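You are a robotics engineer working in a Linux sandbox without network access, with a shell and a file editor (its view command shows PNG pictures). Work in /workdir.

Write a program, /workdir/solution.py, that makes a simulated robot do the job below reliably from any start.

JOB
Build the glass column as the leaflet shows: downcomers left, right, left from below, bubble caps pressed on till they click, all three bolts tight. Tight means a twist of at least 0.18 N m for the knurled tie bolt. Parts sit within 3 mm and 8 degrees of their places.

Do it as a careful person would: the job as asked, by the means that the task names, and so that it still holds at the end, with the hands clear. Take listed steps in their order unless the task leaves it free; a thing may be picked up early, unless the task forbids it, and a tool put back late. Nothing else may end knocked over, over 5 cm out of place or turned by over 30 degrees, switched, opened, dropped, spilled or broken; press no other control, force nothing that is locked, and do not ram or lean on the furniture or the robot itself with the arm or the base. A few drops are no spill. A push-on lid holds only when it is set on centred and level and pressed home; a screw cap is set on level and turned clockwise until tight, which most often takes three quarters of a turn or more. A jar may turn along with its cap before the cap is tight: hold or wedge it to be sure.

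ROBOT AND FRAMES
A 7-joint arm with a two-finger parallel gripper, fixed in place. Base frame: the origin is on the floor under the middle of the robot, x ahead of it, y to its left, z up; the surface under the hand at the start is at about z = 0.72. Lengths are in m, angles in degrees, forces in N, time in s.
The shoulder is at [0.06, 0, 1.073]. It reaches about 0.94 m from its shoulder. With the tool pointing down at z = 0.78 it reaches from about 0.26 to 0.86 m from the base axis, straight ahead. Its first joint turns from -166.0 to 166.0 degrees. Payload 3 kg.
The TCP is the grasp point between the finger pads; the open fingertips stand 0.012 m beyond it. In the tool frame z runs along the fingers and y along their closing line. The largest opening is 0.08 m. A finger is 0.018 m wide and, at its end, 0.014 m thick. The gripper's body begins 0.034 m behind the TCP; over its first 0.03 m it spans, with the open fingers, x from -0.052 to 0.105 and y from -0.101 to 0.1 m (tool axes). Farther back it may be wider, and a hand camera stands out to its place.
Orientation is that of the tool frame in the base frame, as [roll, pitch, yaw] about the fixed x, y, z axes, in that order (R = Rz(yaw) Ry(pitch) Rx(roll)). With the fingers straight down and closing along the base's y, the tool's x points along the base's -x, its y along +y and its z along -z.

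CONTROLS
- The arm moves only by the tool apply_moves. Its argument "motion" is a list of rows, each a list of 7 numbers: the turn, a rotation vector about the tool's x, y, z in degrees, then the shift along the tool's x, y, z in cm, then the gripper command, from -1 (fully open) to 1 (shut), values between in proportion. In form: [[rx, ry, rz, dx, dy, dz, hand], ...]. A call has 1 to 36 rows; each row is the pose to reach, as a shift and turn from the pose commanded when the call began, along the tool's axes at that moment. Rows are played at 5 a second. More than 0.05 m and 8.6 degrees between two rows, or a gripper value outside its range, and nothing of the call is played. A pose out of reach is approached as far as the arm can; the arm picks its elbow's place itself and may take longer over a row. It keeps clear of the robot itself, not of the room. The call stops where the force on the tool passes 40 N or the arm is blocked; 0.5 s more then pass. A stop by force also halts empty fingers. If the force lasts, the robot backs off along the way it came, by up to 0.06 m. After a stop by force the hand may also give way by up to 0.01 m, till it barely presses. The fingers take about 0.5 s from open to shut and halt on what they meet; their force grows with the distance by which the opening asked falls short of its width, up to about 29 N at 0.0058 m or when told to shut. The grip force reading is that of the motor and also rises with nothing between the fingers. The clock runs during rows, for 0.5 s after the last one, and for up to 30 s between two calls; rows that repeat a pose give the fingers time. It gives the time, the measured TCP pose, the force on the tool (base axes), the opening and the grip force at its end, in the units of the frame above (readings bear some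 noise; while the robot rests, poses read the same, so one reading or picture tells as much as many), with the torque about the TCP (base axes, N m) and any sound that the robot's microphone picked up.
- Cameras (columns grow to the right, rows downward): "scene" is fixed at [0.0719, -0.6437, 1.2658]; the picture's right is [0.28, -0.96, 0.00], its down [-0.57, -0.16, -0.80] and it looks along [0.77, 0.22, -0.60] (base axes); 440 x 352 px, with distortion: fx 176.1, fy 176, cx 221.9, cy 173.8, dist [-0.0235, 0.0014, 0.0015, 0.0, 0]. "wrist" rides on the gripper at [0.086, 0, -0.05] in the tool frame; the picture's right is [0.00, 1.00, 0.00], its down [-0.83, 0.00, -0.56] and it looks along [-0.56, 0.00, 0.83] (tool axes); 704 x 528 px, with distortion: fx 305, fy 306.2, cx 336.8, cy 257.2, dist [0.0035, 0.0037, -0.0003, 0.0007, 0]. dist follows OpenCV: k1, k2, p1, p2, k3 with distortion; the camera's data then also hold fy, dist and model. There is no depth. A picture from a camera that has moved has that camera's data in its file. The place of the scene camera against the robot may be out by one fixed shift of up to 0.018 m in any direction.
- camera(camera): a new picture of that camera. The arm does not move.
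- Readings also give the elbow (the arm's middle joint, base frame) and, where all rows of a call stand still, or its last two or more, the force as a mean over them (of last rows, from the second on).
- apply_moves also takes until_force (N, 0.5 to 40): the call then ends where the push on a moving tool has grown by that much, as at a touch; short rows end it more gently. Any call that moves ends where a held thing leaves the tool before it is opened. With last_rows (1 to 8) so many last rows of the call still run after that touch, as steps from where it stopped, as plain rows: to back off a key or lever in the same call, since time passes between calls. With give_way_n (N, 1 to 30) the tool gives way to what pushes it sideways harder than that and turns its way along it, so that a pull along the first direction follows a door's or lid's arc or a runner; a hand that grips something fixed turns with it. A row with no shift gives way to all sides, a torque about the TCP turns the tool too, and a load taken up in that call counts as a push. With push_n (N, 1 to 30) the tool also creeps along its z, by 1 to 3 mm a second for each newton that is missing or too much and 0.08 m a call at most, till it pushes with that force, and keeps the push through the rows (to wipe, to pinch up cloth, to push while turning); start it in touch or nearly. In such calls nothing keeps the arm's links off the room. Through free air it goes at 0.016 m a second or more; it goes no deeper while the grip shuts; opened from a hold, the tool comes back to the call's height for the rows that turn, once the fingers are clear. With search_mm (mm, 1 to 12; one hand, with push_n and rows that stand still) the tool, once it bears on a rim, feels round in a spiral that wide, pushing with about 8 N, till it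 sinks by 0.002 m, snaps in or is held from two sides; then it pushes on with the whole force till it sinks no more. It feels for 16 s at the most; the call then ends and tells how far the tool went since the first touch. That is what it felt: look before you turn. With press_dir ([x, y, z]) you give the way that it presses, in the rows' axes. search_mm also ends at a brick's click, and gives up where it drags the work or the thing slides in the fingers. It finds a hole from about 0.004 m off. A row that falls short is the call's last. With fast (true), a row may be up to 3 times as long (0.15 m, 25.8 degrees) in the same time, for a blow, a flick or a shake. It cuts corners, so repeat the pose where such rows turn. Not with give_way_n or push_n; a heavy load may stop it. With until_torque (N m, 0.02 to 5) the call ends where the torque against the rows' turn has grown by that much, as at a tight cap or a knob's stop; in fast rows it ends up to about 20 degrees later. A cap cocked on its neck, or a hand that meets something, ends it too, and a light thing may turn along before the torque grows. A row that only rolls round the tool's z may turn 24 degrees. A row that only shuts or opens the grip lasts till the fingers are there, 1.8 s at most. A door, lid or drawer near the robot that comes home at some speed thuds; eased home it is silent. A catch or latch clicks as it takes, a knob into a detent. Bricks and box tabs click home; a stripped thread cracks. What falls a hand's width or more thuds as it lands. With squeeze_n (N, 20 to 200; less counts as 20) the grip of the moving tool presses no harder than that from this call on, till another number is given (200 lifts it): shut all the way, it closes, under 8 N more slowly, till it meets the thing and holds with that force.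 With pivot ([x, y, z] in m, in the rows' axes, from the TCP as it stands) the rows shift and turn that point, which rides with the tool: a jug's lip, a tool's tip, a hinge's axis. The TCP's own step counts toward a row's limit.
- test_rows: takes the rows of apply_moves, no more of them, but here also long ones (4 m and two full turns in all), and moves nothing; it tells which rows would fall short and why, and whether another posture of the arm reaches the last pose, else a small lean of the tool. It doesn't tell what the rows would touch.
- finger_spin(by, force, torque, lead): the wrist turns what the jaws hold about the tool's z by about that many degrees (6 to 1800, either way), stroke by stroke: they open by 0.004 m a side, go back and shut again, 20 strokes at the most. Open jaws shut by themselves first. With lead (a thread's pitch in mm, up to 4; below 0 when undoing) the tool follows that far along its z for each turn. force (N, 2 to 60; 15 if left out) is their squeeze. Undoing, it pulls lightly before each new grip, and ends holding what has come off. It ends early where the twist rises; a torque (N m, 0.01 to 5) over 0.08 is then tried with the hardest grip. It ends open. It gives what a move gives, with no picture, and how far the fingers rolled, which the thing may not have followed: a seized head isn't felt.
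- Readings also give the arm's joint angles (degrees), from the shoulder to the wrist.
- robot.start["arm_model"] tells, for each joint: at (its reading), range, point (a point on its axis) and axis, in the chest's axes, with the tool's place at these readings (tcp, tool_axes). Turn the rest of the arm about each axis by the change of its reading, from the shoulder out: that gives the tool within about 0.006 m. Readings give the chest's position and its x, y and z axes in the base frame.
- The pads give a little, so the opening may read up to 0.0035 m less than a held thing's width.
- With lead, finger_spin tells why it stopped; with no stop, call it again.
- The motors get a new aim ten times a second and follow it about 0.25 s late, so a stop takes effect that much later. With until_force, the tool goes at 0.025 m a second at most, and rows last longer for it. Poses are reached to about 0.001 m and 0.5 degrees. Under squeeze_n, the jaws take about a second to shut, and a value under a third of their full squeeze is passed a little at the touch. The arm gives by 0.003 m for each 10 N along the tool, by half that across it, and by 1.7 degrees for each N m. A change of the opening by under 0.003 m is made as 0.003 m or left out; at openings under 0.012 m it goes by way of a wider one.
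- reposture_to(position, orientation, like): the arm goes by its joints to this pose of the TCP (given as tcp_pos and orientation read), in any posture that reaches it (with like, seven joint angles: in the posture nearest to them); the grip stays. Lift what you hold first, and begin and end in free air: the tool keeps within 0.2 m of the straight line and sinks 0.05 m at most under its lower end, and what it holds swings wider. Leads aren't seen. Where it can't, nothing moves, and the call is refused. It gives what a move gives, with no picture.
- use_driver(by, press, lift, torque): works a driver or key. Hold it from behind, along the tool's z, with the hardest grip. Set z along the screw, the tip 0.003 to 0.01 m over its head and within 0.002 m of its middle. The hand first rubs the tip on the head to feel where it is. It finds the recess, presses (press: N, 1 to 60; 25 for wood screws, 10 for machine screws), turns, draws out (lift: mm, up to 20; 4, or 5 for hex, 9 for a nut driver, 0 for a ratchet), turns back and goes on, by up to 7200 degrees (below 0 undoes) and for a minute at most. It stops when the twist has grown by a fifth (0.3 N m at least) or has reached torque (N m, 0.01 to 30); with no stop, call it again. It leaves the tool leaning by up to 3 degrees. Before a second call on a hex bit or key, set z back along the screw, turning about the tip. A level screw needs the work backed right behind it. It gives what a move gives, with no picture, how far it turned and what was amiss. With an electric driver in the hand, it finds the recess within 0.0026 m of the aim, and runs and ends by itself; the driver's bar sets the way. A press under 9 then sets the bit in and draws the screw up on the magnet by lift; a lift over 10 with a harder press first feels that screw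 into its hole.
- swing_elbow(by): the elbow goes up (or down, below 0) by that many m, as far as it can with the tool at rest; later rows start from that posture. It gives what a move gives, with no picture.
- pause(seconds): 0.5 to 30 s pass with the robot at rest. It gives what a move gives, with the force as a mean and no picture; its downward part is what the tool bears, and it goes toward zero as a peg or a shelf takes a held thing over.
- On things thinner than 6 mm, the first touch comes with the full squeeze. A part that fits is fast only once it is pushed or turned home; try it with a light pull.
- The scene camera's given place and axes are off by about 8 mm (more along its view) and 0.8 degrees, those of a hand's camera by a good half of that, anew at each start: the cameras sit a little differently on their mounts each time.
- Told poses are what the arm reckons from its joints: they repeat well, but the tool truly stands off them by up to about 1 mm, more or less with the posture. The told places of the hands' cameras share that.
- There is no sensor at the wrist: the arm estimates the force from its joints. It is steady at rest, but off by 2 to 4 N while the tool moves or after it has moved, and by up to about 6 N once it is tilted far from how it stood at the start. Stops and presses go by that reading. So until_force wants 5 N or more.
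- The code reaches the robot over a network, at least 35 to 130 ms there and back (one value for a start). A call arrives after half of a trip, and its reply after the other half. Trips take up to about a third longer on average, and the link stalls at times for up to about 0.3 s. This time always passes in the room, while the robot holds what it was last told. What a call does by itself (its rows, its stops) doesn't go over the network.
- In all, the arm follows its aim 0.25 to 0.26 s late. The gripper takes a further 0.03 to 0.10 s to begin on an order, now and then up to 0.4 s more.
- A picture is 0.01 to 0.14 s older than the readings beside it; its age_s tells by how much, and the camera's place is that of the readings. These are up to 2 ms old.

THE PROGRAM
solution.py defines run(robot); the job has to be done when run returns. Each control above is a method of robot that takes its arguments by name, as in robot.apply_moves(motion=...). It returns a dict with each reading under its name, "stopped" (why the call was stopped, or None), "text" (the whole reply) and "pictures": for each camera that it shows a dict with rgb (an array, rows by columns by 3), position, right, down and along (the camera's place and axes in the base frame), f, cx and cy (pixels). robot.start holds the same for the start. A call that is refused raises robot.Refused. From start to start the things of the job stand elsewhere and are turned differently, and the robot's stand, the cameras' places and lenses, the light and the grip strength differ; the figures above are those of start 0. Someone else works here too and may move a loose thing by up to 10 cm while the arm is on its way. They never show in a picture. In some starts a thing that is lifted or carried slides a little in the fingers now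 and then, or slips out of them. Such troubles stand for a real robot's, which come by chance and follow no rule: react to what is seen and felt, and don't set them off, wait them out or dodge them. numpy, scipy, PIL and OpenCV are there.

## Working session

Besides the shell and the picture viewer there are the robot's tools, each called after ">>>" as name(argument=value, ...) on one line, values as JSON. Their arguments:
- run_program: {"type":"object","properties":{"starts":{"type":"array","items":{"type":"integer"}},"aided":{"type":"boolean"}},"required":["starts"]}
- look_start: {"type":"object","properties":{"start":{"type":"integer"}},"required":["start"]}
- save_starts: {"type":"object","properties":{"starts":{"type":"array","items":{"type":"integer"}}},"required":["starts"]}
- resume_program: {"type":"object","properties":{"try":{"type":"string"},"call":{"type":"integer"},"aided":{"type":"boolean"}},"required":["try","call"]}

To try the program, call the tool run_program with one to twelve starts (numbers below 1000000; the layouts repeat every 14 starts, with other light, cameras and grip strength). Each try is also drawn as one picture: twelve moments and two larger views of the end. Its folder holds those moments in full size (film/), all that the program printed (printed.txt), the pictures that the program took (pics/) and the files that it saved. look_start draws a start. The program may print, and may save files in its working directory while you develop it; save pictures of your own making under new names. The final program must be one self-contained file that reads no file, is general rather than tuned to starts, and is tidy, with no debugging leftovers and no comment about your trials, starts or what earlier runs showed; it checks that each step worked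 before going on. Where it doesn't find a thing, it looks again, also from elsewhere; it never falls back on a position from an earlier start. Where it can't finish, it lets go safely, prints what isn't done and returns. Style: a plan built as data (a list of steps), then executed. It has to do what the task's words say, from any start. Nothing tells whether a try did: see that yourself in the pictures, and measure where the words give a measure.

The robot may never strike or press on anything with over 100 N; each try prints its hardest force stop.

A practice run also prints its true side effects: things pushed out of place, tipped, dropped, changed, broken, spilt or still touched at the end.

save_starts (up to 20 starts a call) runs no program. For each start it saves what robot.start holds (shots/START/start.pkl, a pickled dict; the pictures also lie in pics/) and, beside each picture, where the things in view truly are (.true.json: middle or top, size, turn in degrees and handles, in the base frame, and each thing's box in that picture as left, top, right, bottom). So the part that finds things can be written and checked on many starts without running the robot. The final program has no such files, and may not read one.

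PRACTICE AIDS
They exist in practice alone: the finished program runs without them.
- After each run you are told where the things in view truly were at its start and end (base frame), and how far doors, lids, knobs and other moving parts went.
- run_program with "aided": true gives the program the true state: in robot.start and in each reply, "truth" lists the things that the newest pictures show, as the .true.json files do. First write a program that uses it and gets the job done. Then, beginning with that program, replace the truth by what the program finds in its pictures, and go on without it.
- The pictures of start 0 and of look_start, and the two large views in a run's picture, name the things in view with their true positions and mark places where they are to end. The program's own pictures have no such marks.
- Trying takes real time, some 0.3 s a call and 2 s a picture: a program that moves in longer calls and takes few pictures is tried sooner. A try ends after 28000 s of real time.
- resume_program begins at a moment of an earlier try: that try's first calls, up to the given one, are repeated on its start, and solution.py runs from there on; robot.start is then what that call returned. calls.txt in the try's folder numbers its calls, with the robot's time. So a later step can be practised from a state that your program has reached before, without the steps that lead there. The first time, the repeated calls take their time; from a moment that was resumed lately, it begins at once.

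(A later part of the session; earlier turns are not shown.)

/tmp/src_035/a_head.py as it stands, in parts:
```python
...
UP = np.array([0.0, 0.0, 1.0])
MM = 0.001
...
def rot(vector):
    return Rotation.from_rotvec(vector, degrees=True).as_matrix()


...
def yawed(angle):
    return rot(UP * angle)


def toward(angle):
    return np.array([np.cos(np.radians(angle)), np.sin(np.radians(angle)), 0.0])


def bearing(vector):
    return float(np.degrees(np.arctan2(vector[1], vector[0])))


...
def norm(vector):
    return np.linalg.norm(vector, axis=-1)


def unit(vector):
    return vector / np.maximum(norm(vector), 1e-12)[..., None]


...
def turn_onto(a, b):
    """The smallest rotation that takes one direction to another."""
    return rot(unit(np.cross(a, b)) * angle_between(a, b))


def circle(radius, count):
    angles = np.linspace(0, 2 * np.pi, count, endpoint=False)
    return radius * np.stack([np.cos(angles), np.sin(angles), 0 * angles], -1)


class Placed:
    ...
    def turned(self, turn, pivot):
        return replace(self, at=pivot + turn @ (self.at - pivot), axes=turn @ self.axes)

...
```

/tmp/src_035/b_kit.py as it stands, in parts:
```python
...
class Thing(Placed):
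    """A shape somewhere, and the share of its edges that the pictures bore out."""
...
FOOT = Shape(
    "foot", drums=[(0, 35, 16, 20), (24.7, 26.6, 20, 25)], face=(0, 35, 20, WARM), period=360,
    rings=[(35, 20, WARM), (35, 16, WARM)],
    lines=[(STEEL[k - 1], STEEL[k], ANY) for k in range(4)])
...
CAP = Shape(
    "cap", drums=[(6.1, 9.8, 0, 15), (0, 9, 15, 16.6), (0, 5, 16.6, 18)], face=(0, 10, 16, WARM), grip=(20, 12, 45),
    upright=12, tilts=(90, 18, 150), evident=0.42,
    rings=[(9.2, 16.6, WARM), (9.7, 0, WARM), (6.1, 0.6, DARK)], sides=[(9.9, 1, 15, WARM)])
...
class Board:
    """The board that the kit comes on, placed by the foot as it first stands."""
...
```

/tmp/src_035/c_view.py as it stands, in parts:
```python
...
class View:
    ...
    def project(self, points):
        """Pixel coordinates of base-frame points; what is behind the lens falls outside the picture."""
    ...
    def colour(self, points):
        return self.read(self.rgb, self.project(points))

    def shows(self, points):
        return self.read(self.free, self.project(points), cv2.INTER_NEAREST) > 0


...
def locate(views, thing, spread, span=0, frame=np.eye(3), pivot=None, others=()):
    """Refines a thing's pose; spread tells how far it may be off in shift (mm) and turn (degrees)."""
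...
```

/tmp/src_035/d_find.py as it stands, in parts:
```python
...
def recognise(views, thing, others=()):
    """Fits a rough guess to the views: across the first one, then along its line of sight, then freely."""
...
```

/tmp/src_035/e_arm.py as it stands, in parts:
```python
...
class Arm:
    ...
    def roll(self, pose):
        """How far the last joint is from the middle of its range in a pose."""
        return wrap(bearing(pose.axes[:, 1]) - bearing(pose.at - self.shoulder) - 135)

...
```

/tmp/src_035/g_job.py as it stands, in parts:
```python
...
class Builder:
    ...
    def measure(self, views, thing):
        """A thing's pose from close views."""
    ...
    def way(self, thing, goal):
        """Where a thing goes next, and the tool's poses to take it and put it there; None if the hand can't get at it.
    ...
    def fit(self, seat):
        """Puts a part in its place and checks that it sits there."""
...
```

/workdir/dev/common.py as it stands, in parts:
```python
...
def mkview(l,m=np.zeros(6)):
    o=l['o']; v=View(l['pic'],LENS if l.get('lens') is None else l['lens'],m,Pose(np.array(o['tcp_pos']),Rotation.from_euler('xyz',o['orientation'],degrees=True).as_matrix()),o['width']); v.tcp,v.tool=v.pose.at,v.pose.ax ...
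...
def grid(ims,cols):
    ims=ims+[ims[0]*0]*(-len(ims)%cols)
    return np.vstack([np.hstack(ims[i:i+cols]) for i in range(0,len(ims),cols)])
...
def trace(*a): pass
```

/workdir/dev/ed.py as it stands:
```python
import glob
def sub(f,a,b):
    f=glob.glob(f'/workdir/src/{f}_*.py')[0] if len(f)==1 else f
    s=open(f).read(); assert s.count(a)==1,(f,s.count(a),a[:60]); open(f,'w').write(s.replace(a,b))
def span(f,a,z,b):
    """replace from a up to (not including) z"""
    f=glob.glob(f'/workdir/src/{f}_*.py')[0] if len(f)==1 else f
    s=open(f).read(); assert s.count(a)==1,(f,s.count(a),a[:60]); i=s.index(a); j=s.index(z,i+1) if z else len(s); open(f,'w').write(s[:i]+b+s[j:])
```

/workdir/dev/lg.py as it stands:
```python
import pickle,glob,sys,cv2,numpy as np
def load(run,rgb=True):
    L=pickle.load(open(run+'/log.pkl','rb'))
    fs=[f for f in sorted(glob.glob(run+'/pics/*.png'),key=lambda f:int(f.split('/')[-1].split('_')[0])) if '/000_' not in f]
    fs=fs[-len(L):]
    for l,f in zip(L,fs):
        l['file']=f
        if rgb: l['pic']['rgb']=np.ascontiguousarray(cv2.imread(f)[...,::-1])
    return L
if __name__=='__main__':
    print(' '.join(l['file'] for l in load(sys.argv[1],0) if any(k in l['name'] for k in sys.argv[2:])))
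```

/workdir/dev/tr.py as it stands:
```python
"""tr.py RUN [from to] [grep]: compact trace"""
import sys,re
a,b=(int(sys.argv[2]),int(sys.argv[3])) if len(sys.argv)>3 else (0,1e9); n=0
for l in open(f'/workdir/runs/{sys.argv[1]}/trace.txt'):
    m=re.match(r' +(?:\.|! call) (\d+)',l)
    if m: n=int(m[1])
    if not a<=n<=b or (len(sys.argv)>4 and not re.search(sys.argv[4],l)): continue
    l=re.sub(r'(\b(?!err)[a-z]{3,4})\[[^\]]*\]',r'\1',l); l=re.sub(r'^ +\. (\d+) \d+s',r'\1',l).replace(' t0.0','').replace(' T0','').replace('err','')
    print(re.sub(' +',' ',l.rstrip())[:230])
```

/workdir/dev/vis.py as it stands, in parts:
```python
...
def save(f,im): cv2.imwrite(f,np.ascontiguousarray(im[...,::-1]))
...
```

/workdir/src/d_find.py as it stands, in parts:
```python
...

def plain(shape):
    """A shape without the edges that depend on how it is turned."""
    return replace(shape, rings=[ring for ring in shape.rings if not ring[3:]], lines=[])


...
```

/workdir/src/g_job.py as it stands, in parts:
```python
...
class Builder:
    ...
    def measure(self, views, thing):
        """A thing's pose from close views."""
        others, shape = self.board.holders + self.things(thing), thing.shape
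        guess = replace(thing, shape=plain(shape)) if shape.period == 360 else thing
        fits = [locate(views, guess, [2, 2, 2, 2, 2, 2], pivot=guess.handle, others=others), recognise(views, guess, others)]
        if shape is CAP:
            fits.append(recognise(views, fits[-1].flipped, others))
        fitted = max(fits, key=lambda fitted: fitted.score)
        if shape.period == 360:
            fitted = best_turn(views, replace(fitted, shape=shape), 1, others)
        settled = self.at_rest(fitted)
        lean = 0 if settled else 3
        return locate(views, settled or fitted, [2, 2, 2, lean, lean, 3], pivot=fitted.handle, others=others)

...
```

View /tmp/o.png

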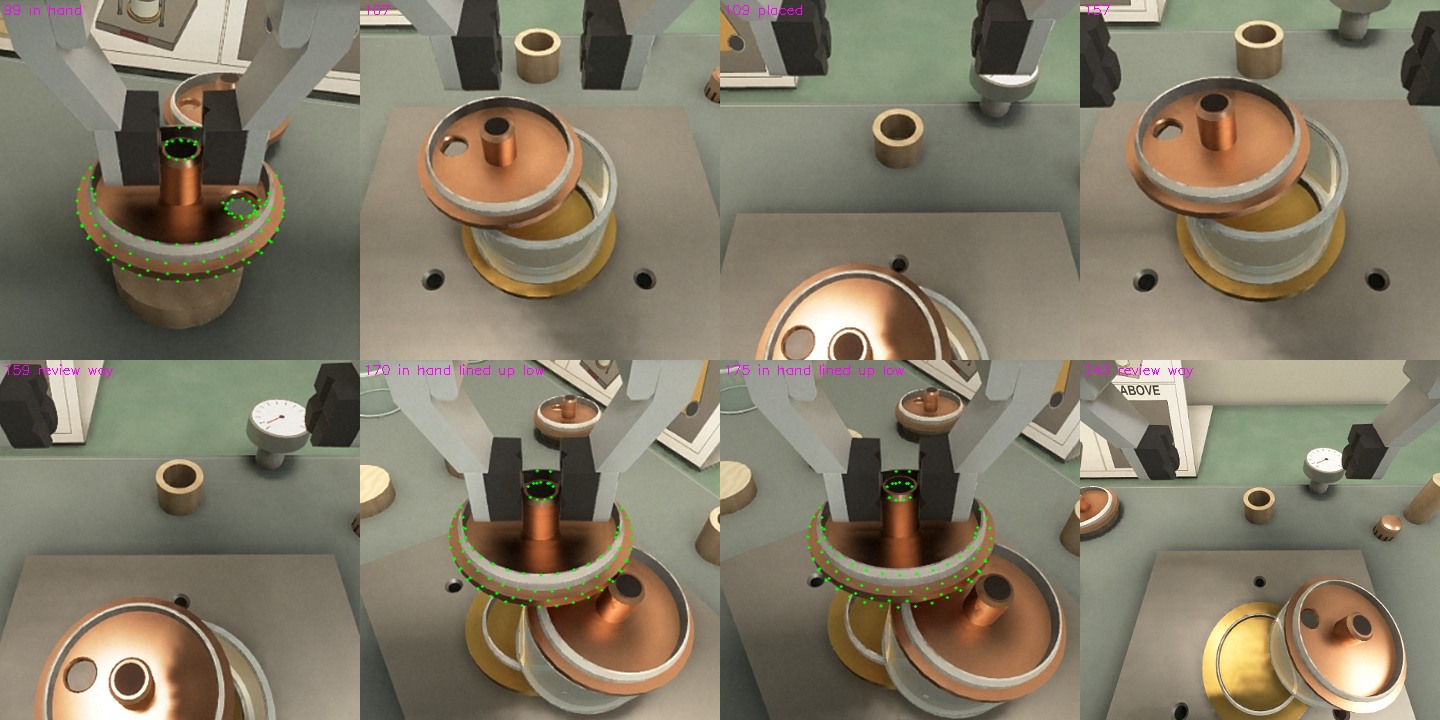

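```bash
cd /workdir/dev; F='lined up\|swing_el\| foot foot\|survey\|pressed\|touched'; python tr.py 036_start135 | grep -v "$F" | cut -c1-135 | sed -n '/DROP cap h51/,$p' | head -42; echo ------; python tr.py 036_start137 | grep -v "$F" | cut -c1-135 | sed -n '/DROP cap h37/,$p' | head -64
```

```text
 DROP cap h51 4mm T180

fit cap 3
522 review plat s84 [0.3,-0.4,-0.3] y38/45; [ 0.01 -0.14 -0.32]
522 way 4.29 h-45 l5 h45 l5
526 examined cap s86 t173.5 [0.5,-0.4,-0.4] T180;
526 way 10.63 h-170 l-42 h0 l28
531 in hand cap s50 t173.6 [0.5,-0.1,-1.1] T174; cap s50 t173.6 [0.5,-0.1,-1.2] T174;
534 in hand cap s40 t111.4 [0.4,-0.2,-0.5] T108; cap s40 t111.4 [0.4,-0.2,-0.6] T108;
537 lowered [-0.06 0.42 -0.81] [-0.6 1.1 0.6]
539 way 7.59 h-0 l-21 h0 l0
543 examined cap s64 t72.3 [-1.9,0.2,-0.5] T90;
543 way 11.82 h0 l27 h-140 l-45
548 in hand cap s51 t72.1 [-1.9,0.3,-1.1] T90; cap s51 t72.1 [-1.9,0.3,-1.1] T90;
550 in hand cap s32 t0.1 [0.3,0.3,2.1] T162; cap s32 t0.1 [0.3,0.4,1.9] T162;
552 lowered [ 0.35 0.02 10.39] [0.3 0. 0.5]
554 in hand cap s29 t0.2 [0.5,0.7,1.5] T162; cap s29 t0.2 [0.5,0.8,1.4] T162;
556 lowered [ 0.25 -0.48 10.19] [0.1 0.1 1.5]
558 in hand cap s29 t0.2 [0.4,1.0,2.0] T162; cap s29 t0.2 [0.4,1.1,1.9] T162;
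560 lowered [ 0.66 -0.48 9.28] [-0.1 -0.3 1.5]
562 in hand cap s28 t0.2 [0.5,0.8,1.7] T162; cap s28 t0.2 [0.5,0.9,1.6] T162;
564 lowered [-0.15 0.01 11.01] [-1.6 0.2 1.2]
 the cap does not go into its place
567 in hand cap s66 t72.4 [-2.4,-0.2,-0.7] T90; cap s66 t72.4 [-2.5,-0.2,-0.7] T90;
569 lowered [-0.2 -0.1 -0.3] [ 0.8 0.8 -0.1]
fit cap 3
598 review plat s82 [0.1,0.2,-0.1] y38/45; [ 0.8 -1.52 -0.14]
598 way 3.51 h30 l0 h45 l-0
602 examined cap s47 [-0.0,-0.9,-0.2] T90;
602 way 3.87 h30 l0 h45 l-0
 the fingers did not close on the cap
fit cap 3
633 review plat s81 [-0.1,0.3,0.1] y38/45; [-0.24 0.03 0.07]
633 way 3.96 h30 l0 h45 l-0
637 examined cap s45 [0.1,-0.6,0.1] T90;
637 way 3.77 h30 l-0 h45 l-0
 the fingers did not close on the cap
fit cap 3
668 review plat s78 [-0.1,0.3,-0.2] y40/45; [-0.23 0.08 -0.16]
668 way 4.27 h30 l-0 h45 l-0
672 examined cap s48 [-0.2,-0.2,-0.6] T90;
672 way 4.00 h30 l-0 h45 l-0
------
 DROP cap h37 39mm T180

fit cap 3
525 review plat s84 [0.3,0.1,-0.3] y83/91; [-0.71 0.77 -0.28]
525 way 5.42 h120 l0 h90 l-0
529 examined cap s49 [-0.1,0.0,1.6] T180;
529 way 3.62 h30 l0 h90 l-0
534 in hand cap s62 t0.2 [-0.3,0.1,1.8] T180; cap s62 t0.2 [-0.4,0.0,1.2] T180;
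536 in hand cap s52 t0.1 [0.7,-0.3,1.7] T180; cap s52 t0.1 [0.7,-0.4,1.0] T180;
538 lowered [ 0.88 0.14 15.12] [ 0. -0.5 1.6]
540 in hand cap s47 t0.1 [0.6,-0.2,1.8] T180; cap s47 t0.1 [0.6,-0.3,1.2] T180;
542 lowered [ 0.98 -0.06 15.22] [-0.8 0.5 1. ]
544 in hand cap s50 t0.1 [0.6,-0.9,1.6] T180; cap s50 t0.1 [0.6,-1.0,0.9] T180;
546 lowered [ 0.99 0.34 15.12] [-0.3 -1.4 0.5]
548 in hand cap s44 t0.1 [0.1,-0.4,1.6] T180; cap s44 t0.1 [0.1,-0.5,1.0] T180;
550 lowered [ 0.47 0.34 15.12] [ 0.1 1. -0.2]
 the cap does not go into its place
553 in hand cap s56 [0.5,0.2,2.1] T180; cap s56 [0.5,0.2,1.5] T180;
555 lowered [ 0.18 -0.23 -0.5 ] [-0.5 -0.3 1.4]
fit cap 3
583 review plat s84 [0.7,-0.3,-0.4] y86/91; [ 2.39 0.57 -0.39]
583 way 3.06 h30 l0 h105 l-0
587 examined cap s68 [1.4,0.1,1.3] T180;
587 way 3.80 h30 l-0 h105 l-0
592 in hand cap s65 t0.1 [0.7,0.6,1.4] T180; cap s65 t0.1 [0.7,0.5,0.9] T180;
594 in hand cap s44 t0.2 [0.2,1.5,1.6] T180; cap s44 t0.2 [0.2,1.5,1.1] T180;
596 lowered [ 0.46 -0.26 14.5 ] [0. 0.4 1.7]
598 in hand cap s42 t0.2 [-0.1,0.6,1.1] T180; cap s42 t0.2 [-0.1,0.6,0.6] T180;
600 lowered [ 0.36 0.14 14.4 ] [0.1 0.1 0.2]
602 in hand cap s50 t0.2 [-0.4,0.8,0.7] T180; cap s50 t0.2 [-0.4,0.8,0.2] T180;
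604 lowered [ 0.83 -0. 14.6 ] [ 0.6 -0.4 -1.5]
606 in hand cap s50 t0.2 [0.3,0.9,0.7] T180; cap s50 t0.2 [0.3,0.9,0.2] T180;
608 lowered [ 0.88 0.08 14.6 ] [ 0.2 -0.7 1.4]
 the cap does not go into its place
611 in hand cap s68 t0.1 [1.4,0.7,1.4] T179; cap s68 t0.1 [1.3,0.7,0.8] T179;
613 lowered [ 0.51 0.17 -0.8 ] [-0.4 3.2 1.4]
fit cap 3
641 review plat s84 [-0.3,-0.3,-0.5] y85/91; [ 1.05 -0. -0.53]
641 way 7.79 h61 l10 h102 l-5
645 examined cap s74 t172.1 [0.5,0.5,-0.9] T180;
645 way 10.82 h103 l-36 h0 l30
650 in hand cap s35 t172.0 [-0.2,0.6,-1.0] T172; cap s35 t172.0 [-0.2,0.6,-0.9] T172;
653 in hand cap s68 t110.2 [1.9,-0.3,0.1] T114; cap s68 t110.2 [1.9,-0.3,0.5] T114;
656 lowered [-0. 0.34 0.32] [1.2 1.4 2.4]
658 way 6.00 h-0 l-20 h90 l-0
662 examined cap s64 t90.0 [-1.0,-0.5,-0.5] T90;
662 way 14.44 h-179 l-45 h91 l45
668 in hand cap s29 t90.2 [-1.4,-0.1,-0.4] T91; cap s29 t90.2 [-1.3,-0.1,-0.5] T91;
670 in hand cap s39 t0.1 [-0.3,1.0,1.3] T178; cap s39 t0.1 [-0.3,1.0,1.6] T178;
672 lowered [-0.31 -0.63 8.48] [-0.6 -0.7 -0.3]
674 in hand cap s41 t0.2 [-0.4,0.6,1.5] T179; cap s41 t0.2 [-0.4,0.6,1.7] T179;
676 lowered [ 0.19 -0.23 8.58] [-1.3 0.6 2.8]
678 in hand cap s39 t0.2 [0.7,0.5,1.8] T179; cap s39 t0.2 [0.7,0.5,1.9] T179;
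680 lowered [ 0.18 -0.71 9.4 ] [-0.8 -0.4 1.3]
682 in hand cap s41 t0.2 [-0.2,0.3,1.3] T179; cap s41 t0.2 [-0.2,0.3,1.5] T179;
684 lowered [ 0.01 -0.25 7.46] [-1.1 -0.8 0.2]
 the cap does not go into its place
688 in hand cap s33 t90.0 [-1.6,-0.7,-0.2] T91; cap s33 t90.0 [-1.6,-0.7,-0.2] T91;
691 lowered [ 0.09 0.01 -0.1 ] [1.7 1.5 3. ]
fit cap 3
721 review plat s82 [-0.0,0.5,-0.1] y83/91; [ 0.25 -0.12 -0.13]
721 way 4.10 h90 l-0 h105 l-0
725 examined cap s32 [-0.6,-2.7,8.1] T90;
 the cap is no longer where it was
```

```bash
cd /workdir/dev; F='lined up\|swing_el\| foot foot\|survey\|pressed\|touched'; python tr.py 036_start139 | grep -v "$F" | cut -c1-200 | sed -n '/^fit plate 2/,$p' | head -66; echo ------; python tr.py 036_start130 | grep -v "swing_el\| foot foot\|survey" | grep -B8 -A4 '40 N' | cut -c1-230
```

```text
fit plate 2
245 way 0.22 h48 l0 h-135 l-0
249 examined plat s70 [0.2,0.9,-0.4] y45/45;
249 way 0.27 h45 l0 h-135 l-0
 the fingers met something above the plate
fit plate 2
277 review glas s80 [0.4,-0.6,0.1]; [-0.67 -0.2 0.12]
277 way 0.32 h45 l0 h-135 l-0
281 examined plat s72 [0.2,0.7,-0.1] y44/45;
281 way 0.26 h44 l0 h-135 l-0
286 in hand plat s85 t0.2 [0.4,0.3,-0.3] y44/45; plat s85 t0.2 [0.3,0.4,-0.3] y44/45;
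289 in hand plat s66 t0.1 [0.3,0.3,-0.5] y-135/-130; plat s66 t0.1 [0.3,0.2,0.2] y-135/-130;
291 lowered [ 0.22 -0.41 0.85] [-1.5 -1. 2.7]
296 placed plat s73 [-0.7,0.3,-0.6] y-130/-130; [-0.38 -0.29 -0.58] 4.57
 the plate does not sit as it should
fit plate 2
323 review glas s56 [-0.7,0.8,-0.6]; [-0.79 0.14 -0.61]
323 way 0.04 h5 l0 h0 l-0
327 examined plat s66 [0.5,-0.1,-0.1] y-131/-130;
327 way 0.01 h4 l-0 h0 l-0
332 in hand plat s79 t0.1 [-0.2,0.3,0.4] y-131/-130; plat s79 t0.1 [-0.2,0.4,0.3] y-131/-130;
334 in hand plat s78 t0.1 [-0.1,0.0,-0.1] y-135/-134; plat s78 t0.1 [-0.2,0.2,-0.3] y-135/-134;
337 lowered [0.36 0.42 0.11] [-0.7 -1.7 0.6]
342 placed plat s67 [0.3,0.4,-0.2] y-135/-134; [ 0.58 -1.16 -0.22] 0.08
fit downcomer 2
342 way 19.13 h25 l-35 h0 l55
346 examined down s59 t90.0 [0.0,-0.4,-1.0] T90;
346 way 19.17 h27 l-35 h15 l55
351 in hand down s64 t90.0 [-0.1,0.6,-1.4] T90; down s64 t90.0 [-0.1,0.6,-1.5] T90;
 DROP downc h49 10mm T90

fit downcomer 2
386 review plat s78 [-0.1,0.3,-0.2] y-134/-134; [-0.35 -0.16 -0.2 ]
386 way 20.72 h24 l-30 h15 l60
390 examined down s67 t90.0 [-1.0,-0.1,-0.1] T90;
390 way 20.69 h26 l-30 h15 l60
395 in hand down s74 t90.3 [-0.9,0.9,-1.0] T90; down s74 t90.3 [-0.9,0.9,-1.1] T90;
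397 in hand down s61 t0.1 [2.7,1.6,1.1] T1; down s61 t0.1 [2.7,1.6,1.1] T1;
399 lowered [ 0.54 -0.31 10.12] [ 1.2 -1.8 0.4]
401 in hand down s70 t0.1 [3.0,1.6,1.6]; down s70 t0.1 [3.0,1.6,1.4];
403 lowered [ 0.84 -0.41 10.22] [-0.2 -1.9 0.8]
405 in hand down s67 [3.2,1.5,1.0] T1; down s67 [3.2,1.5,0.9] T1;
408 lowered [-0.43 -0.44 4.04] [-2.4 -0.1 -9.6]
415 placed down s52 [7.0,0.2,-9.9] T23; [ 0.44 -2.52 2.06] -0.00
 the downcomer does not sit as it should
fit downcomer 2
443 review plat s84 t6.0 [-0.3,0.4,0.3] T6 y-91/-136; [-10.5 -3.54 2.31]
443 way 3.72 h45 l0 h45 l-0
447 examined down s81 t19.7 [1.4,1.9,-0.9] T23;
447 way 2.64 h6 l-15 h51 l5
 the fingers met something above the downcomer
fit downcomer 2
475 review plat s84 t5.4 [0.8,0.2,0.1] T6 y-91/-136; [-10.54 -3.72 2.14]
475 way 2.68 h6 l-15 h51 l5
479 examined down s62 t29.2 [1.3,-1.2,-2.1] T38;
479 way 4.66 h-0 l-9 h-135 l20
 the fingers met something above the downcomer
fit downcomer 2
508 review plat s85 t5.8 [-0.1,-0.2,-0.1] T6 y-137/-136; [-10.39 -4.09 1.92]
508 way 4.67 h-0 l-9 h-135 l20
512 examined down s45 t34.7 [4.4,0.3,-2.8] T85;
512 way 13.73 h30 l-3 h46 l25
 the fingers did not close on the downcomer
fit downcomer 2
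566 review plat s81 t5.4 [-0.1,0.3,0.3] T6 y-137/-136; [-11.36 -1.75 2.34]
566 way 1.98 h15 l0 h45 l-0
------
592 in hand down s51 t0.1 [0.7,1.9,-0.1] T1; down s51 t0.1 [0.7,1.9,0.1] T1;
593 lined up [ 0.19 -0.22 4.43]
594 lowered [-0.24 0.08 -1.47] [-1.3 -0.9 0. ]
600 placed down s82 [-0.1,-0.3,-0.0]; [-0.53 -1.3 -0.03] -0.01
fit cap 3
600 way 4.82 h75 l0 h89 l-0
604 examined cap s40 [-0.2,0.3,-2.5] T90;
604 way 4.69 h75 l0 h89 l-0
 ! call 607 stopped in row 1: the force on the tool passed its limit at 40 N (the readings are from after the stop); the commanded pose is now the measured one {} [0.667, 0.3792, 0.751] [0.2, -0.5, 2.2] 0.0176
609 in hand cap s36 t0.1 [-0.0,0.4,-1.1] T89; cap s36 t0.1 [-0.0,0.4,-1.3] T89;
 DROP cap h58 9mm

fit cap 3
```

```bash
cd /workdir/dev; cat > t_cap.py <<'E'
from common import *
def cases(prefixes):
    for p in prefixes:
        for d in sorted(glob.glob(f'/workdir/runs/{p}_*')):
            try: L=load(d,0); C=pickle.load(open(d+'/cps.pkl','rb'))
            except Exception as e: continue
            ex={int(m[1]):m for l in open(d+'/trace.txt') if (m:=__import__('re').match(r' +\. (\d+) \d+s examined cap\[([^\]]*)\] s(\d+) t([\d.]+)',l))}
            for i,l in enumerate(L):
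                if l['n'] in ex:
                    at=np.array(eval(ex[l['n']][2]))/1000
                    T=[q for q in l['truth']+L[i-1]['truth'] if 'cap' in q['name']]
                    q=min(T,key=lambda q:norm(at-q['centre']),default=None)
                    if q and norm(at-q['centre'])<.025:
                        V=[]
                        for x in L[i-1:i+1]:
                            x['pic']['rgb']=np.ascontiguousarray(cv2.imread(x['file'])[...,::-1]); V.append(mkview(x,x['mount']))
                        c=list(C.values())[-1]
                        yield d.split('/')[-1],l['n'],V,q,np.array(q['centre'])+l['off'],float(ex[l['n']][4]),int(ex[l['n']][3]),Board(Thing(FOOT,*c['board'][1:]))
E
python - <<'E'
from t_cap import *
ims=[];n=0
for r,k,V,q,c,t,s,B in cases(['023','028','031','036']):
    n+=1
    if q['tilt']>40:
        print(r[:3],r[9:],k,q['tilt'],q['yaw'],'|',t,s,end=';  ')
        if abs(t-q['tilt'])>15 and len(ims)<24 or (r,k)==('036_start137',662):
            for v in V:
                p=v.project(c); h=16*MM*305/norm(c-v.eye)*1.15; z=90/h
                im=cv2.warpAffine(v.picture['rgb'],np.array([[-z,0,90+z*p[0]],[0,-z,90+z*p[1]]]),(180,180),flags=cv2.INTER_CUBIC); cv2.putText(im,f"{r[9:]} {k} T{q['tilt']}",(2,12),0,.4,(255,0,255)); ims.append(im)
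print(n,q); save('/tmp/o.png',grid(ims,8))
E
```

```text
023 71 360 145 -34.0 | 0.0 61;  023 71 416 159 -29.0 | 0.0 44;  023 71 472 166 -30.0 | 0.0 62;  023 71 526 180 -29.0 | 0.0 55;  036 130 322 180 57.0 | 0.0 72;  036 130 386 180 58.0 | 0.0 74;  036 130 446 180 58.0 | 173.9 77;  036 130 604 90 -93.0 | 0.0 40;  036 135 483 180 -131.0 | 0.0 70;  036 135 526 180 -132.0 | 173.5 86;  036 135 543 90 88.0 | 72.3 64;  036 135 602 90 90.0 | 0.0 47;  036 135 637 90 92.0 | 0.0 45;  036 135 672 90 93.0 | 0.0 48;  036 135 708 90 96.0 | 0.0 49;  036 137 529 180 89.0 | 0.0 49;  036 137 587 180 89.0 | 0.0 68;  036 137 645 180 89.0 | 172.1 74;  036 137 662 90 -91.0 | 90.0 64;  036 137 725 90 -88.0 | 0.0 32;  036 137 756 90 -88.0 | 0.0 32;  157 {'name': 'bubble cap', 'centre': [0.475, -0.433, 0.741], 'size': [0.02, 0.02, 0.018], 'yaw': 33.0, 'tilt': 0, 'foot_top_z': [0.732, 0.75]}
```

View /tmp/o.png

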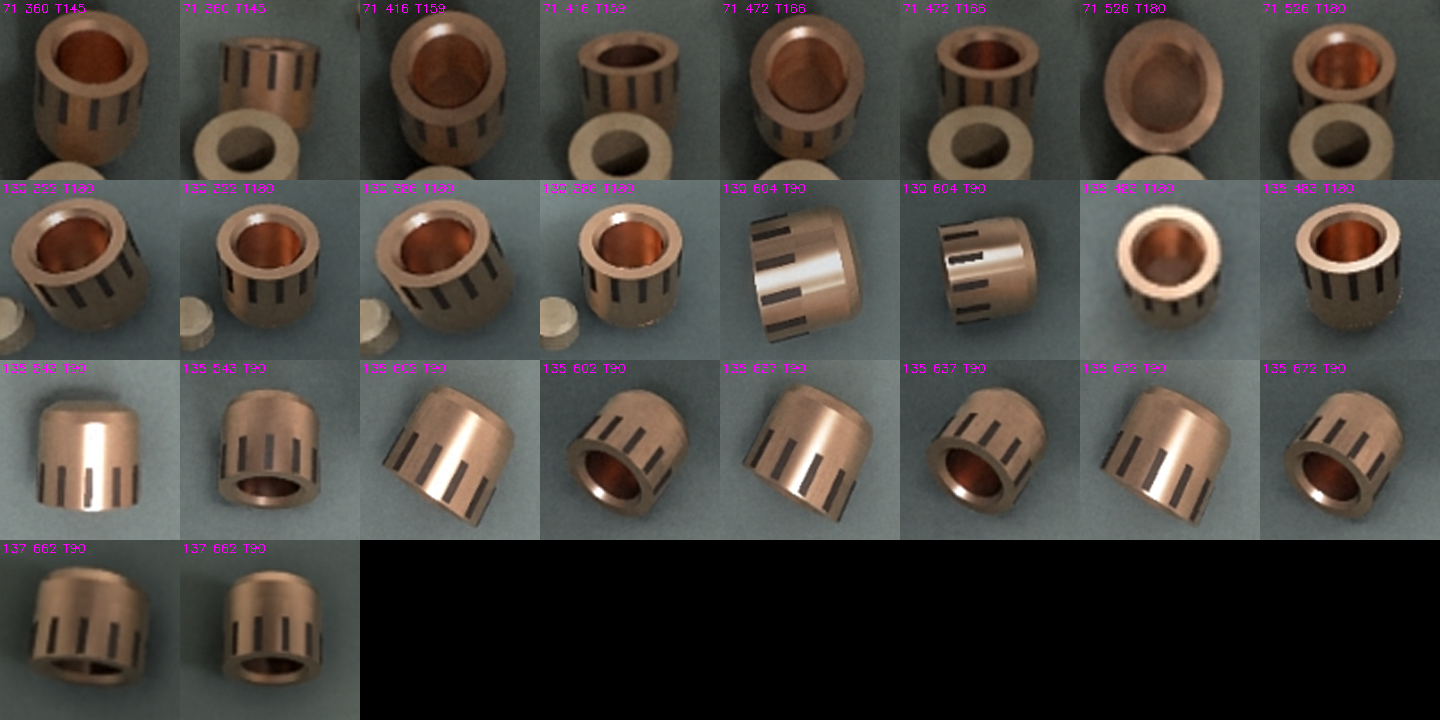

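```bash
cd /workdir/dev; cat > t_cap2.py <<'E'
from t_cap import *
def slots(views, cap):
    out, total = circle(1, 96), 0
    points = cap.at + (9.9 * out + np.linspace(UP, 6 * UP, 6)[:, None]) * MM @ cap.axes.T
    for view in views:
        facing = np.maximum((unit(view.eye - points) @ cap.axes * out).sum(-1), 0) * view.shows(points)
        lightness = np.log(view.colour(points).mean(-1) + 10)
        total += np.mean(facing * (lightness - np.roll(lightness, 4, 1)) * (out @ [1, 1j, 0]) ** 12)
    return abs(total) / len(views)
if __name__=='__main__':
  R=[]; rng=np.random.default_rng(0)
  for i,(r,k,V,q,c,t,s,B) in enumerate(cases(['023','028','031','036'])):
    if i%2!=int(sys.argv[1]): continue
    g=Thing(CAP,c-UP*.009+rng.normal(0,.001,3)); O=B.holders
    f=max([locate(V,g,[2]*6,pivot=g.handle,others=O),recognise(V,g,O)],key=lambda x:x.score)
    G=[f.turned(turn_onto(f.axes[:,2],a),f.middle) for a in [toward(a) for a in range(0,360,30)]+[-UP]]
    F=[f]
    for x in G:
        for _ in range(2): x=locate(V,x,[3,3,3,1,1,10],pivot=x.middle,others=O)
        F.append(x)
    R.append((r,k,q['tilt'],[(x.score,slots(V,x),x.tilt,bearing(x.axes[:,2]),norm(x.middle-c)*1000) for x in F]))
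  pickle.dump(R,open(f'/tmp/cap{sys.argv[1]}.pkl','wb'))
E
export OMP_NUM_THREADS=1 OPENBLAS_NUM_THREADS=1; time (python t_cap2.py 0 & python t_cap2.py 1; wait)
cat > t_cap3.py <<'E'
import pickle,numpy as np
R=sorted(pickle.load(open('/tmp/cap0.pkl','rb'))+pickle.load(open('/tmp/cap1.pkl','rb')))
f=lambda x:'s%.2f z%.3f t%.0f b%.0f e%.1f'%tuple(x)
U=[]
for r,k,T,F in R:
    F=np.array(F); m=F[:,0]+5*F[:,1]; o=np.argsort(-m)
    if T>40 or o[0]!=0 or m[0]-m[o[1]]<.1: print(r[9:],k,T,'up',f(F[0]),'| best',f(F[o[0]]),'| next',f(F[[j for j in o if j and (abs(F[j,2]-F[o[0],2])>30 or (F[j,2]<150 and abs((F[j,3]-F[o[0],3]+180)%360-180)>20))][0]]))
    if T<40: U.append((*F[0,:2],F[1:,0].max(),F[1:,1].max()))
print(np.percentile(U,[0,5,50,95,100],axis=0).round(3))
E
python t_cap3.py
```

```text
71 360 145 up s0.59 z0.007 t2 b-118 e2.4 | best s0.59 z0.007 t2 b-118 e2.4 | next s0.46 z0.012 t90 b-50 e1.7
71 416 159 up s0.61 z0.007 t1 b-128 e2.7 | best s0.61 z0.007 t1 b-128 e2.7 | next s0.46 z0.014 t90 b-50 e0.9
71 472 166 up s0.62 z0.003 t2 b-140 e2.3 | best s0.62 z0.003 t2 b-140 e2.3 | next s0.43 z0.004 t90 b-54 e1.1
71 526 180 up s0.65 z0.004 t4 b24 e2.4 | best s0.73 z0.008 t179 b36 e1.3 | next s0.37 z0.013 t90 b-53 e2.9
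74 210 0 up s0.33 z0.000 t2 b-122 e3.2 | best s0.33 z0.000 t2 b-122 e3.2 | next s0.26 z0.001 t180 b-6 e3.9
92 211 0 up s0.35 z0.001 t2 b-128 e1.7 | best s0.35 z0.001 t2 b-128 e1.7 | next s0.26 z0.000 t180 b-15 e3.9
130 322 180 up s0.85 z0.003 t4 b39 e2.0 | best s0.79 z0.051 t179 b35 e0.5 | next s0.45 z0.027 t90 b28 e2.1
130 386 180 up s0.85 z0.002 t5 b29 e1.7 | best s0.83 z0.050 t179 b31 e0.2 | next s0.45 z0.023 t90 b30 e1.5
130 446 180 up s0.78 z0.001 t3 b37 e1.6 | best s0.75 z0.056 t179 b14 e0.4 | next s0.53 z0.011 t90 b-176 e1.4
130 604 90 up s0.44 z0.001 t6 b-135 e1.9 | best s0.74 z0.093 t89 b-3 e0.5 | next s0.69 z0.008 t91 b177 e1.8
135 483 180 up s0.86 z0.001 t4 b-142 e1.6 | best s0.86 z0.001 t4 b-142 e1.6 | next s0.58 z0.039 t180 b7 e1.8
135 526 180 up s0.84 z0.000 t4 b-87 e1.9 | best s0.83 z0.065 t179 b-54 e0.4 | next s0.50 z0.006 t90 b111 e2.4
135 543 90 up s0.58 z0.002 t2 b-44 e1.2 | best s0.65 z0.062 t89 b-1 e0.2 | next s0.63 z0.009 t89 b88 e0.9
135 602 90 up s0.50 z0.002 t4 b-166 e1.1 | best s0.70 z0.085 t90 b-0 e0.8 | next s0.73 z0.009 t92 b-179 e1.9
135 637 90 up s0.42 z0.002 t6 b-159 e0.9 | best s0.73 z0.078 t90 b3 e1.0 | next s0.70 z0.009 t92 b-176 e1.6
135 672 90 up s0.52 z0.003 t3 b-173 e0.9 | best s0.68 z0.077 t90 b2 e1.2 | next s0.70 z0.009 t92 b-176 e2.9
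135 708 90 up s0.54 z0.003 t6 b-147 e0.5 | best s0.67 z0.070 t90 b6 e0.4 | next s0.72 z0.008 t91 b-175 e1.9
137 529 180 up s0.57 z0.001 t3 b132 e1.3 | best s0.57 z0.023 t179 b136 e0.6 | next s0.46 z0.004 t90 b-56 e0.7
137 587 180 up s0.83 z0.002 t4 b-0 e2.0 | best s0.76 z0.042 t178 b38 e1.5 | next s0.53 z0.011 t90 b172 e1.9
137 645 180 up s0.79 z0.001 t3 b48 e1.5 | best s0.70 z0.057 t179 b43 e0.5 | next s0.43 z0.027 t90 b-28 e1.3
137 662 90 up s0.55 z0.000 t2 b-178 e2.2 | best s0.68 z0.063 t87 b-2 e1.6 | next s0.61 z0.002 t90 b178 e1.2
137 725 90 up s0.34 z0.000 t2 b-107 e2.2 | best s0.85 z0.087 t90 b2 e0.8 | next s0.79 z0.005 t90 b-177 e1.5
137 756 90 up s0.36 z0.003 t1 b115 e8.1 | best s0.90 z0.088 t90 b2 e1.0 | next s0.78 z0.007 t90 b-178 e1.5
[[0.333 0.    0.257 0.003]
 [0.628 0.015 0.463 0.004]
 [0.791 0.034 0.634 0.008]
 [0.878 0.057 0.77  0.011]
 [0.908 0.093 0.804 0.014]]
real	0m43.482s
user	1m23.045s
sys	0m1.189s
```

```bash
cd /workdir/dev; python - <<'E'
from ed import *
sub('d','''def plain(shape):''','''def slots(views, cap):
    """How clearly the views show twelve dark slots around a cap's open end."""
    out, total = circle(1, 96), 0
    points = cap.at + (9.9 * out + np.linspace(UP, 6 * UP, 6)[:, None]) * MM @ cap.axes.T
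    for view in views:
        facing = np.maximum((unit(view.eye - points) @ cap.axes * out).sum(-1), 0) * view.shows(points)
        lightness = np.log(view.colour(points).mean(-1) + 10)
        total += np.mean(facing * (lightness - np.roll(lightness, 4, 1)) * (out @ [1, 1j, 0]) ** 12)
    return abs(total) / len(views)


def right_way_round(views, cap, others):
    """A cap standing, upside down or lying, as its slots tell: its outline is much the same each way."""
    fits = [cap]
    for tilt, angle in [(0, 0), (180, 0), *product((90, 155), range(0, 360, 30))]:
        guess = cap.turned(yawed(angle) @ rot([0, tilt, 0]) @ cap.axes.T, cap.middle)
        for span in (3, 0):
            guess = locate(views, guess, [3, 3, 2.5, 2, 2, 10], span, pivot=guess.middle, others=others)
        fits.append(guess)
    return max(fits, key=lambda fit: fit.score + 12 * slots(views, fit) - 0.05 * fit.fallen)


def plain(shape):''')
sub('g','''        if shape is CAP:
            fits.append(recognise(views, fits[-1].flipped, others))
        fitted = max(fits, key=lambda fitted: fitted.score)
''','''        fitted = max(fits, key=lambda fitted: fitted.score)
        if shape is CAP:
            fitted = right_way_round(views, fitted, others)
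''')
E
cat > t_cap2.py <<'E'
from t_cap import *
rng=np.random.default_rng(0); E=[]
for i,(r,k,V,q,c,t,s,B) in enumerate(cases(['022','023','028','031','033','036'])):
    if i%2!=int(sys.argv[1]): continue
    b=Builder.__new__(Builder); b.board=B; b.built={}; b.loose=[]
    x=b.measure(V,Thing(CAP,c-UP*.009+rng.normal(0,.001,3)))
    if q['tilt']>40 or abs(x.tilt-q['tilt'])>8 or norm(x.middle-c)>.002: print(r,k,q['tilt'],'was t%d s%d'%(t,s),'now s%.2f z%.3f t%.0f b%.0f e%.1f'%(x.score,slots(V,x),x.tilt,bearing(x.axes[:,2]),norm(x.middle-c)*1000))
    E.append(norm(x.middle-c)*1000)
print('n',len(E),np.percentile(E,[50,90]))
E
export OMP_NUM_THREADS=1 OPENBLAS_NUM_THREADS=1; time (python t_cap2.py 0 & python t_cap2.py 1; wait) | sort
```

```text
023_start71 360 145 was t0 s61 now s0.71 z0.050 t149 b-160 e1.1
023_start71 416 159 was t0 s44 now s0.75 z0.041 t160 b-144 e0.7
023_start71 472 166 was t0 s62 now s0.69 z0.034 t159 b-157 e1.0
023_start71 526 180 was t0 s55 now s0.75 z0.007 t176 b35 e1.6
023_start74 210 0 was t0 s33 now s0.34 z0.000 t0 b-113 e2.2
033_start116 259 0 was t0 s76 now s0.76 z0.032 t0 b-150 e2.2
036_start130 322 180 was t0 s72 now s0.83 z0.044 t175 b38 e0.6
036_start130 386 180 was t0 s74 now s0.85 z0.042 t174 b40 e0.4
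036_start130 446 180 was t173 s77 now s0.75 z0.054 t177 b16 e0.5
036_start130 604 90 was t0 s40 now s0.71 z0.094 t90 b-3 e0.6
036_start135 483 180 was t0 s70 now s0.69 z0.042 t179 b29 e0.1
036_start135 526 180 was t173 s86 now s0.82 z0.058 t175 b-60 e0.7
036_start135 543 90 was t72 s64 now s0.63 z0.062 t90 b-1 e0.2
036_start135 602 90 was t0 s47 now s0.72 z0.085 t90 b-0 e0.8
036_start135 637 90 was t0 s45 now s0.68 z0.077 t90 b3 e1.0
036_start135 672 90 was t0 s48 now s0.69 z0.078 t90 b3 e1.2
036_start135 708 90 was t0 s49 now s0.72 z0.070 t90 b6 e0.4
036_start137 529 180 was t0 s49 now s0.62 z0.019 t174 b122 e0.8
036_start137 587 180 was t0 s68 now s0.76 z0.041 t177 b32 e1.7
036_start137 645 180 was t172 s74 now s0.75 z0.048 t173 b40 e1.0
036_start137 662 90 was t90 s64 now s0.65 z0.067 t90 b-1 e1.5
036_start137 725 90 was t0 s32 now s0.86 z0.088 t90 b2 e0.8
036_start137 756 90 was t0 s32 now s0.90 z0.089 t90 b2 e0.9
n 115 [0.79 1.31]
n 115 [0.79 1.38]
real	2m5.500s
user	4m5.641s
sys	0m1.540s
```

```bash
cd /workdir; ls; ls src dev; wc -l src/*; cat build.py
```

```text
build.py
dev
pics
runs
shots
solution.py
src
start0
tab.py
dev:
cal.pkl
cal0.py
common.py
doubt.py
drop.py
ed.py
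hook.py
layouts.py
lg.py
lib0.py
lib1.py
mont.py
moved.py
mv.py
pc.py
pr.sh
slides.py
st.py
t_cal.py
t_cap.py
t_cap2.py
t_cap3.py
t_dbg.py
t_dim.py
t_find.py
t_held.py
t_ih.py
t_ih2.py
t_ih3.py
t_ly.py
t_mc.py
t_mc2.py
t_miss.py
t_plan.py
t_shape.py
t_sv.py
tq.py
tr.py
turn.py
vis.py

src:
a_head.py
b_kit.py
c_view.py
d_find.py
e_arm.py
f_plan.py
g_job.py
  104 src/a_head.py
  168 src/b_kit.py
  229 src/c_view.py
  143 src/d_find.py
  145 src/e_arm.py
  162 src/f_plan.py
  487 src/g_job.py
 1438 total
"""build.py dev [RUN 'step title' [STEPS]] | final"""
import glob,sys,re,pickle,base64
s=''.join(open(f).read() for f in sorted(glob.glob('/workdir/src/[a-z]_*.py')))
if sys.argv[1]=='final':
    s=''.join(l for l in s.splitlines(True) if not l.rstrip().endswith('# dev'))
else:
    r=None;n=99
    if len(sys.argv)==3: n=int(sys.argv[2])
    if len(sys.argv)>3:
        c=[c for c in pickle.load(open(f'/workdir/runs/{sys.argv[2]}/cps.pkl','rb')).values() if c['next']==sys.argv[3]][0]
        r=base64.b64encode(pickle.dumps(c)).decode(); print('resume at call',c['n'])
        if len(sys.argv)>4: n=int(sys.argv[4])
    s+=open('/workdir/dev/hook.py').read()+f'RESUME={r!r}\nSTEPS={n}\n'
compile(s,'solution.py','exec'); open('/workdir/solution.py','w').write(s); print(len(s.splitlines()),'lines')
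```

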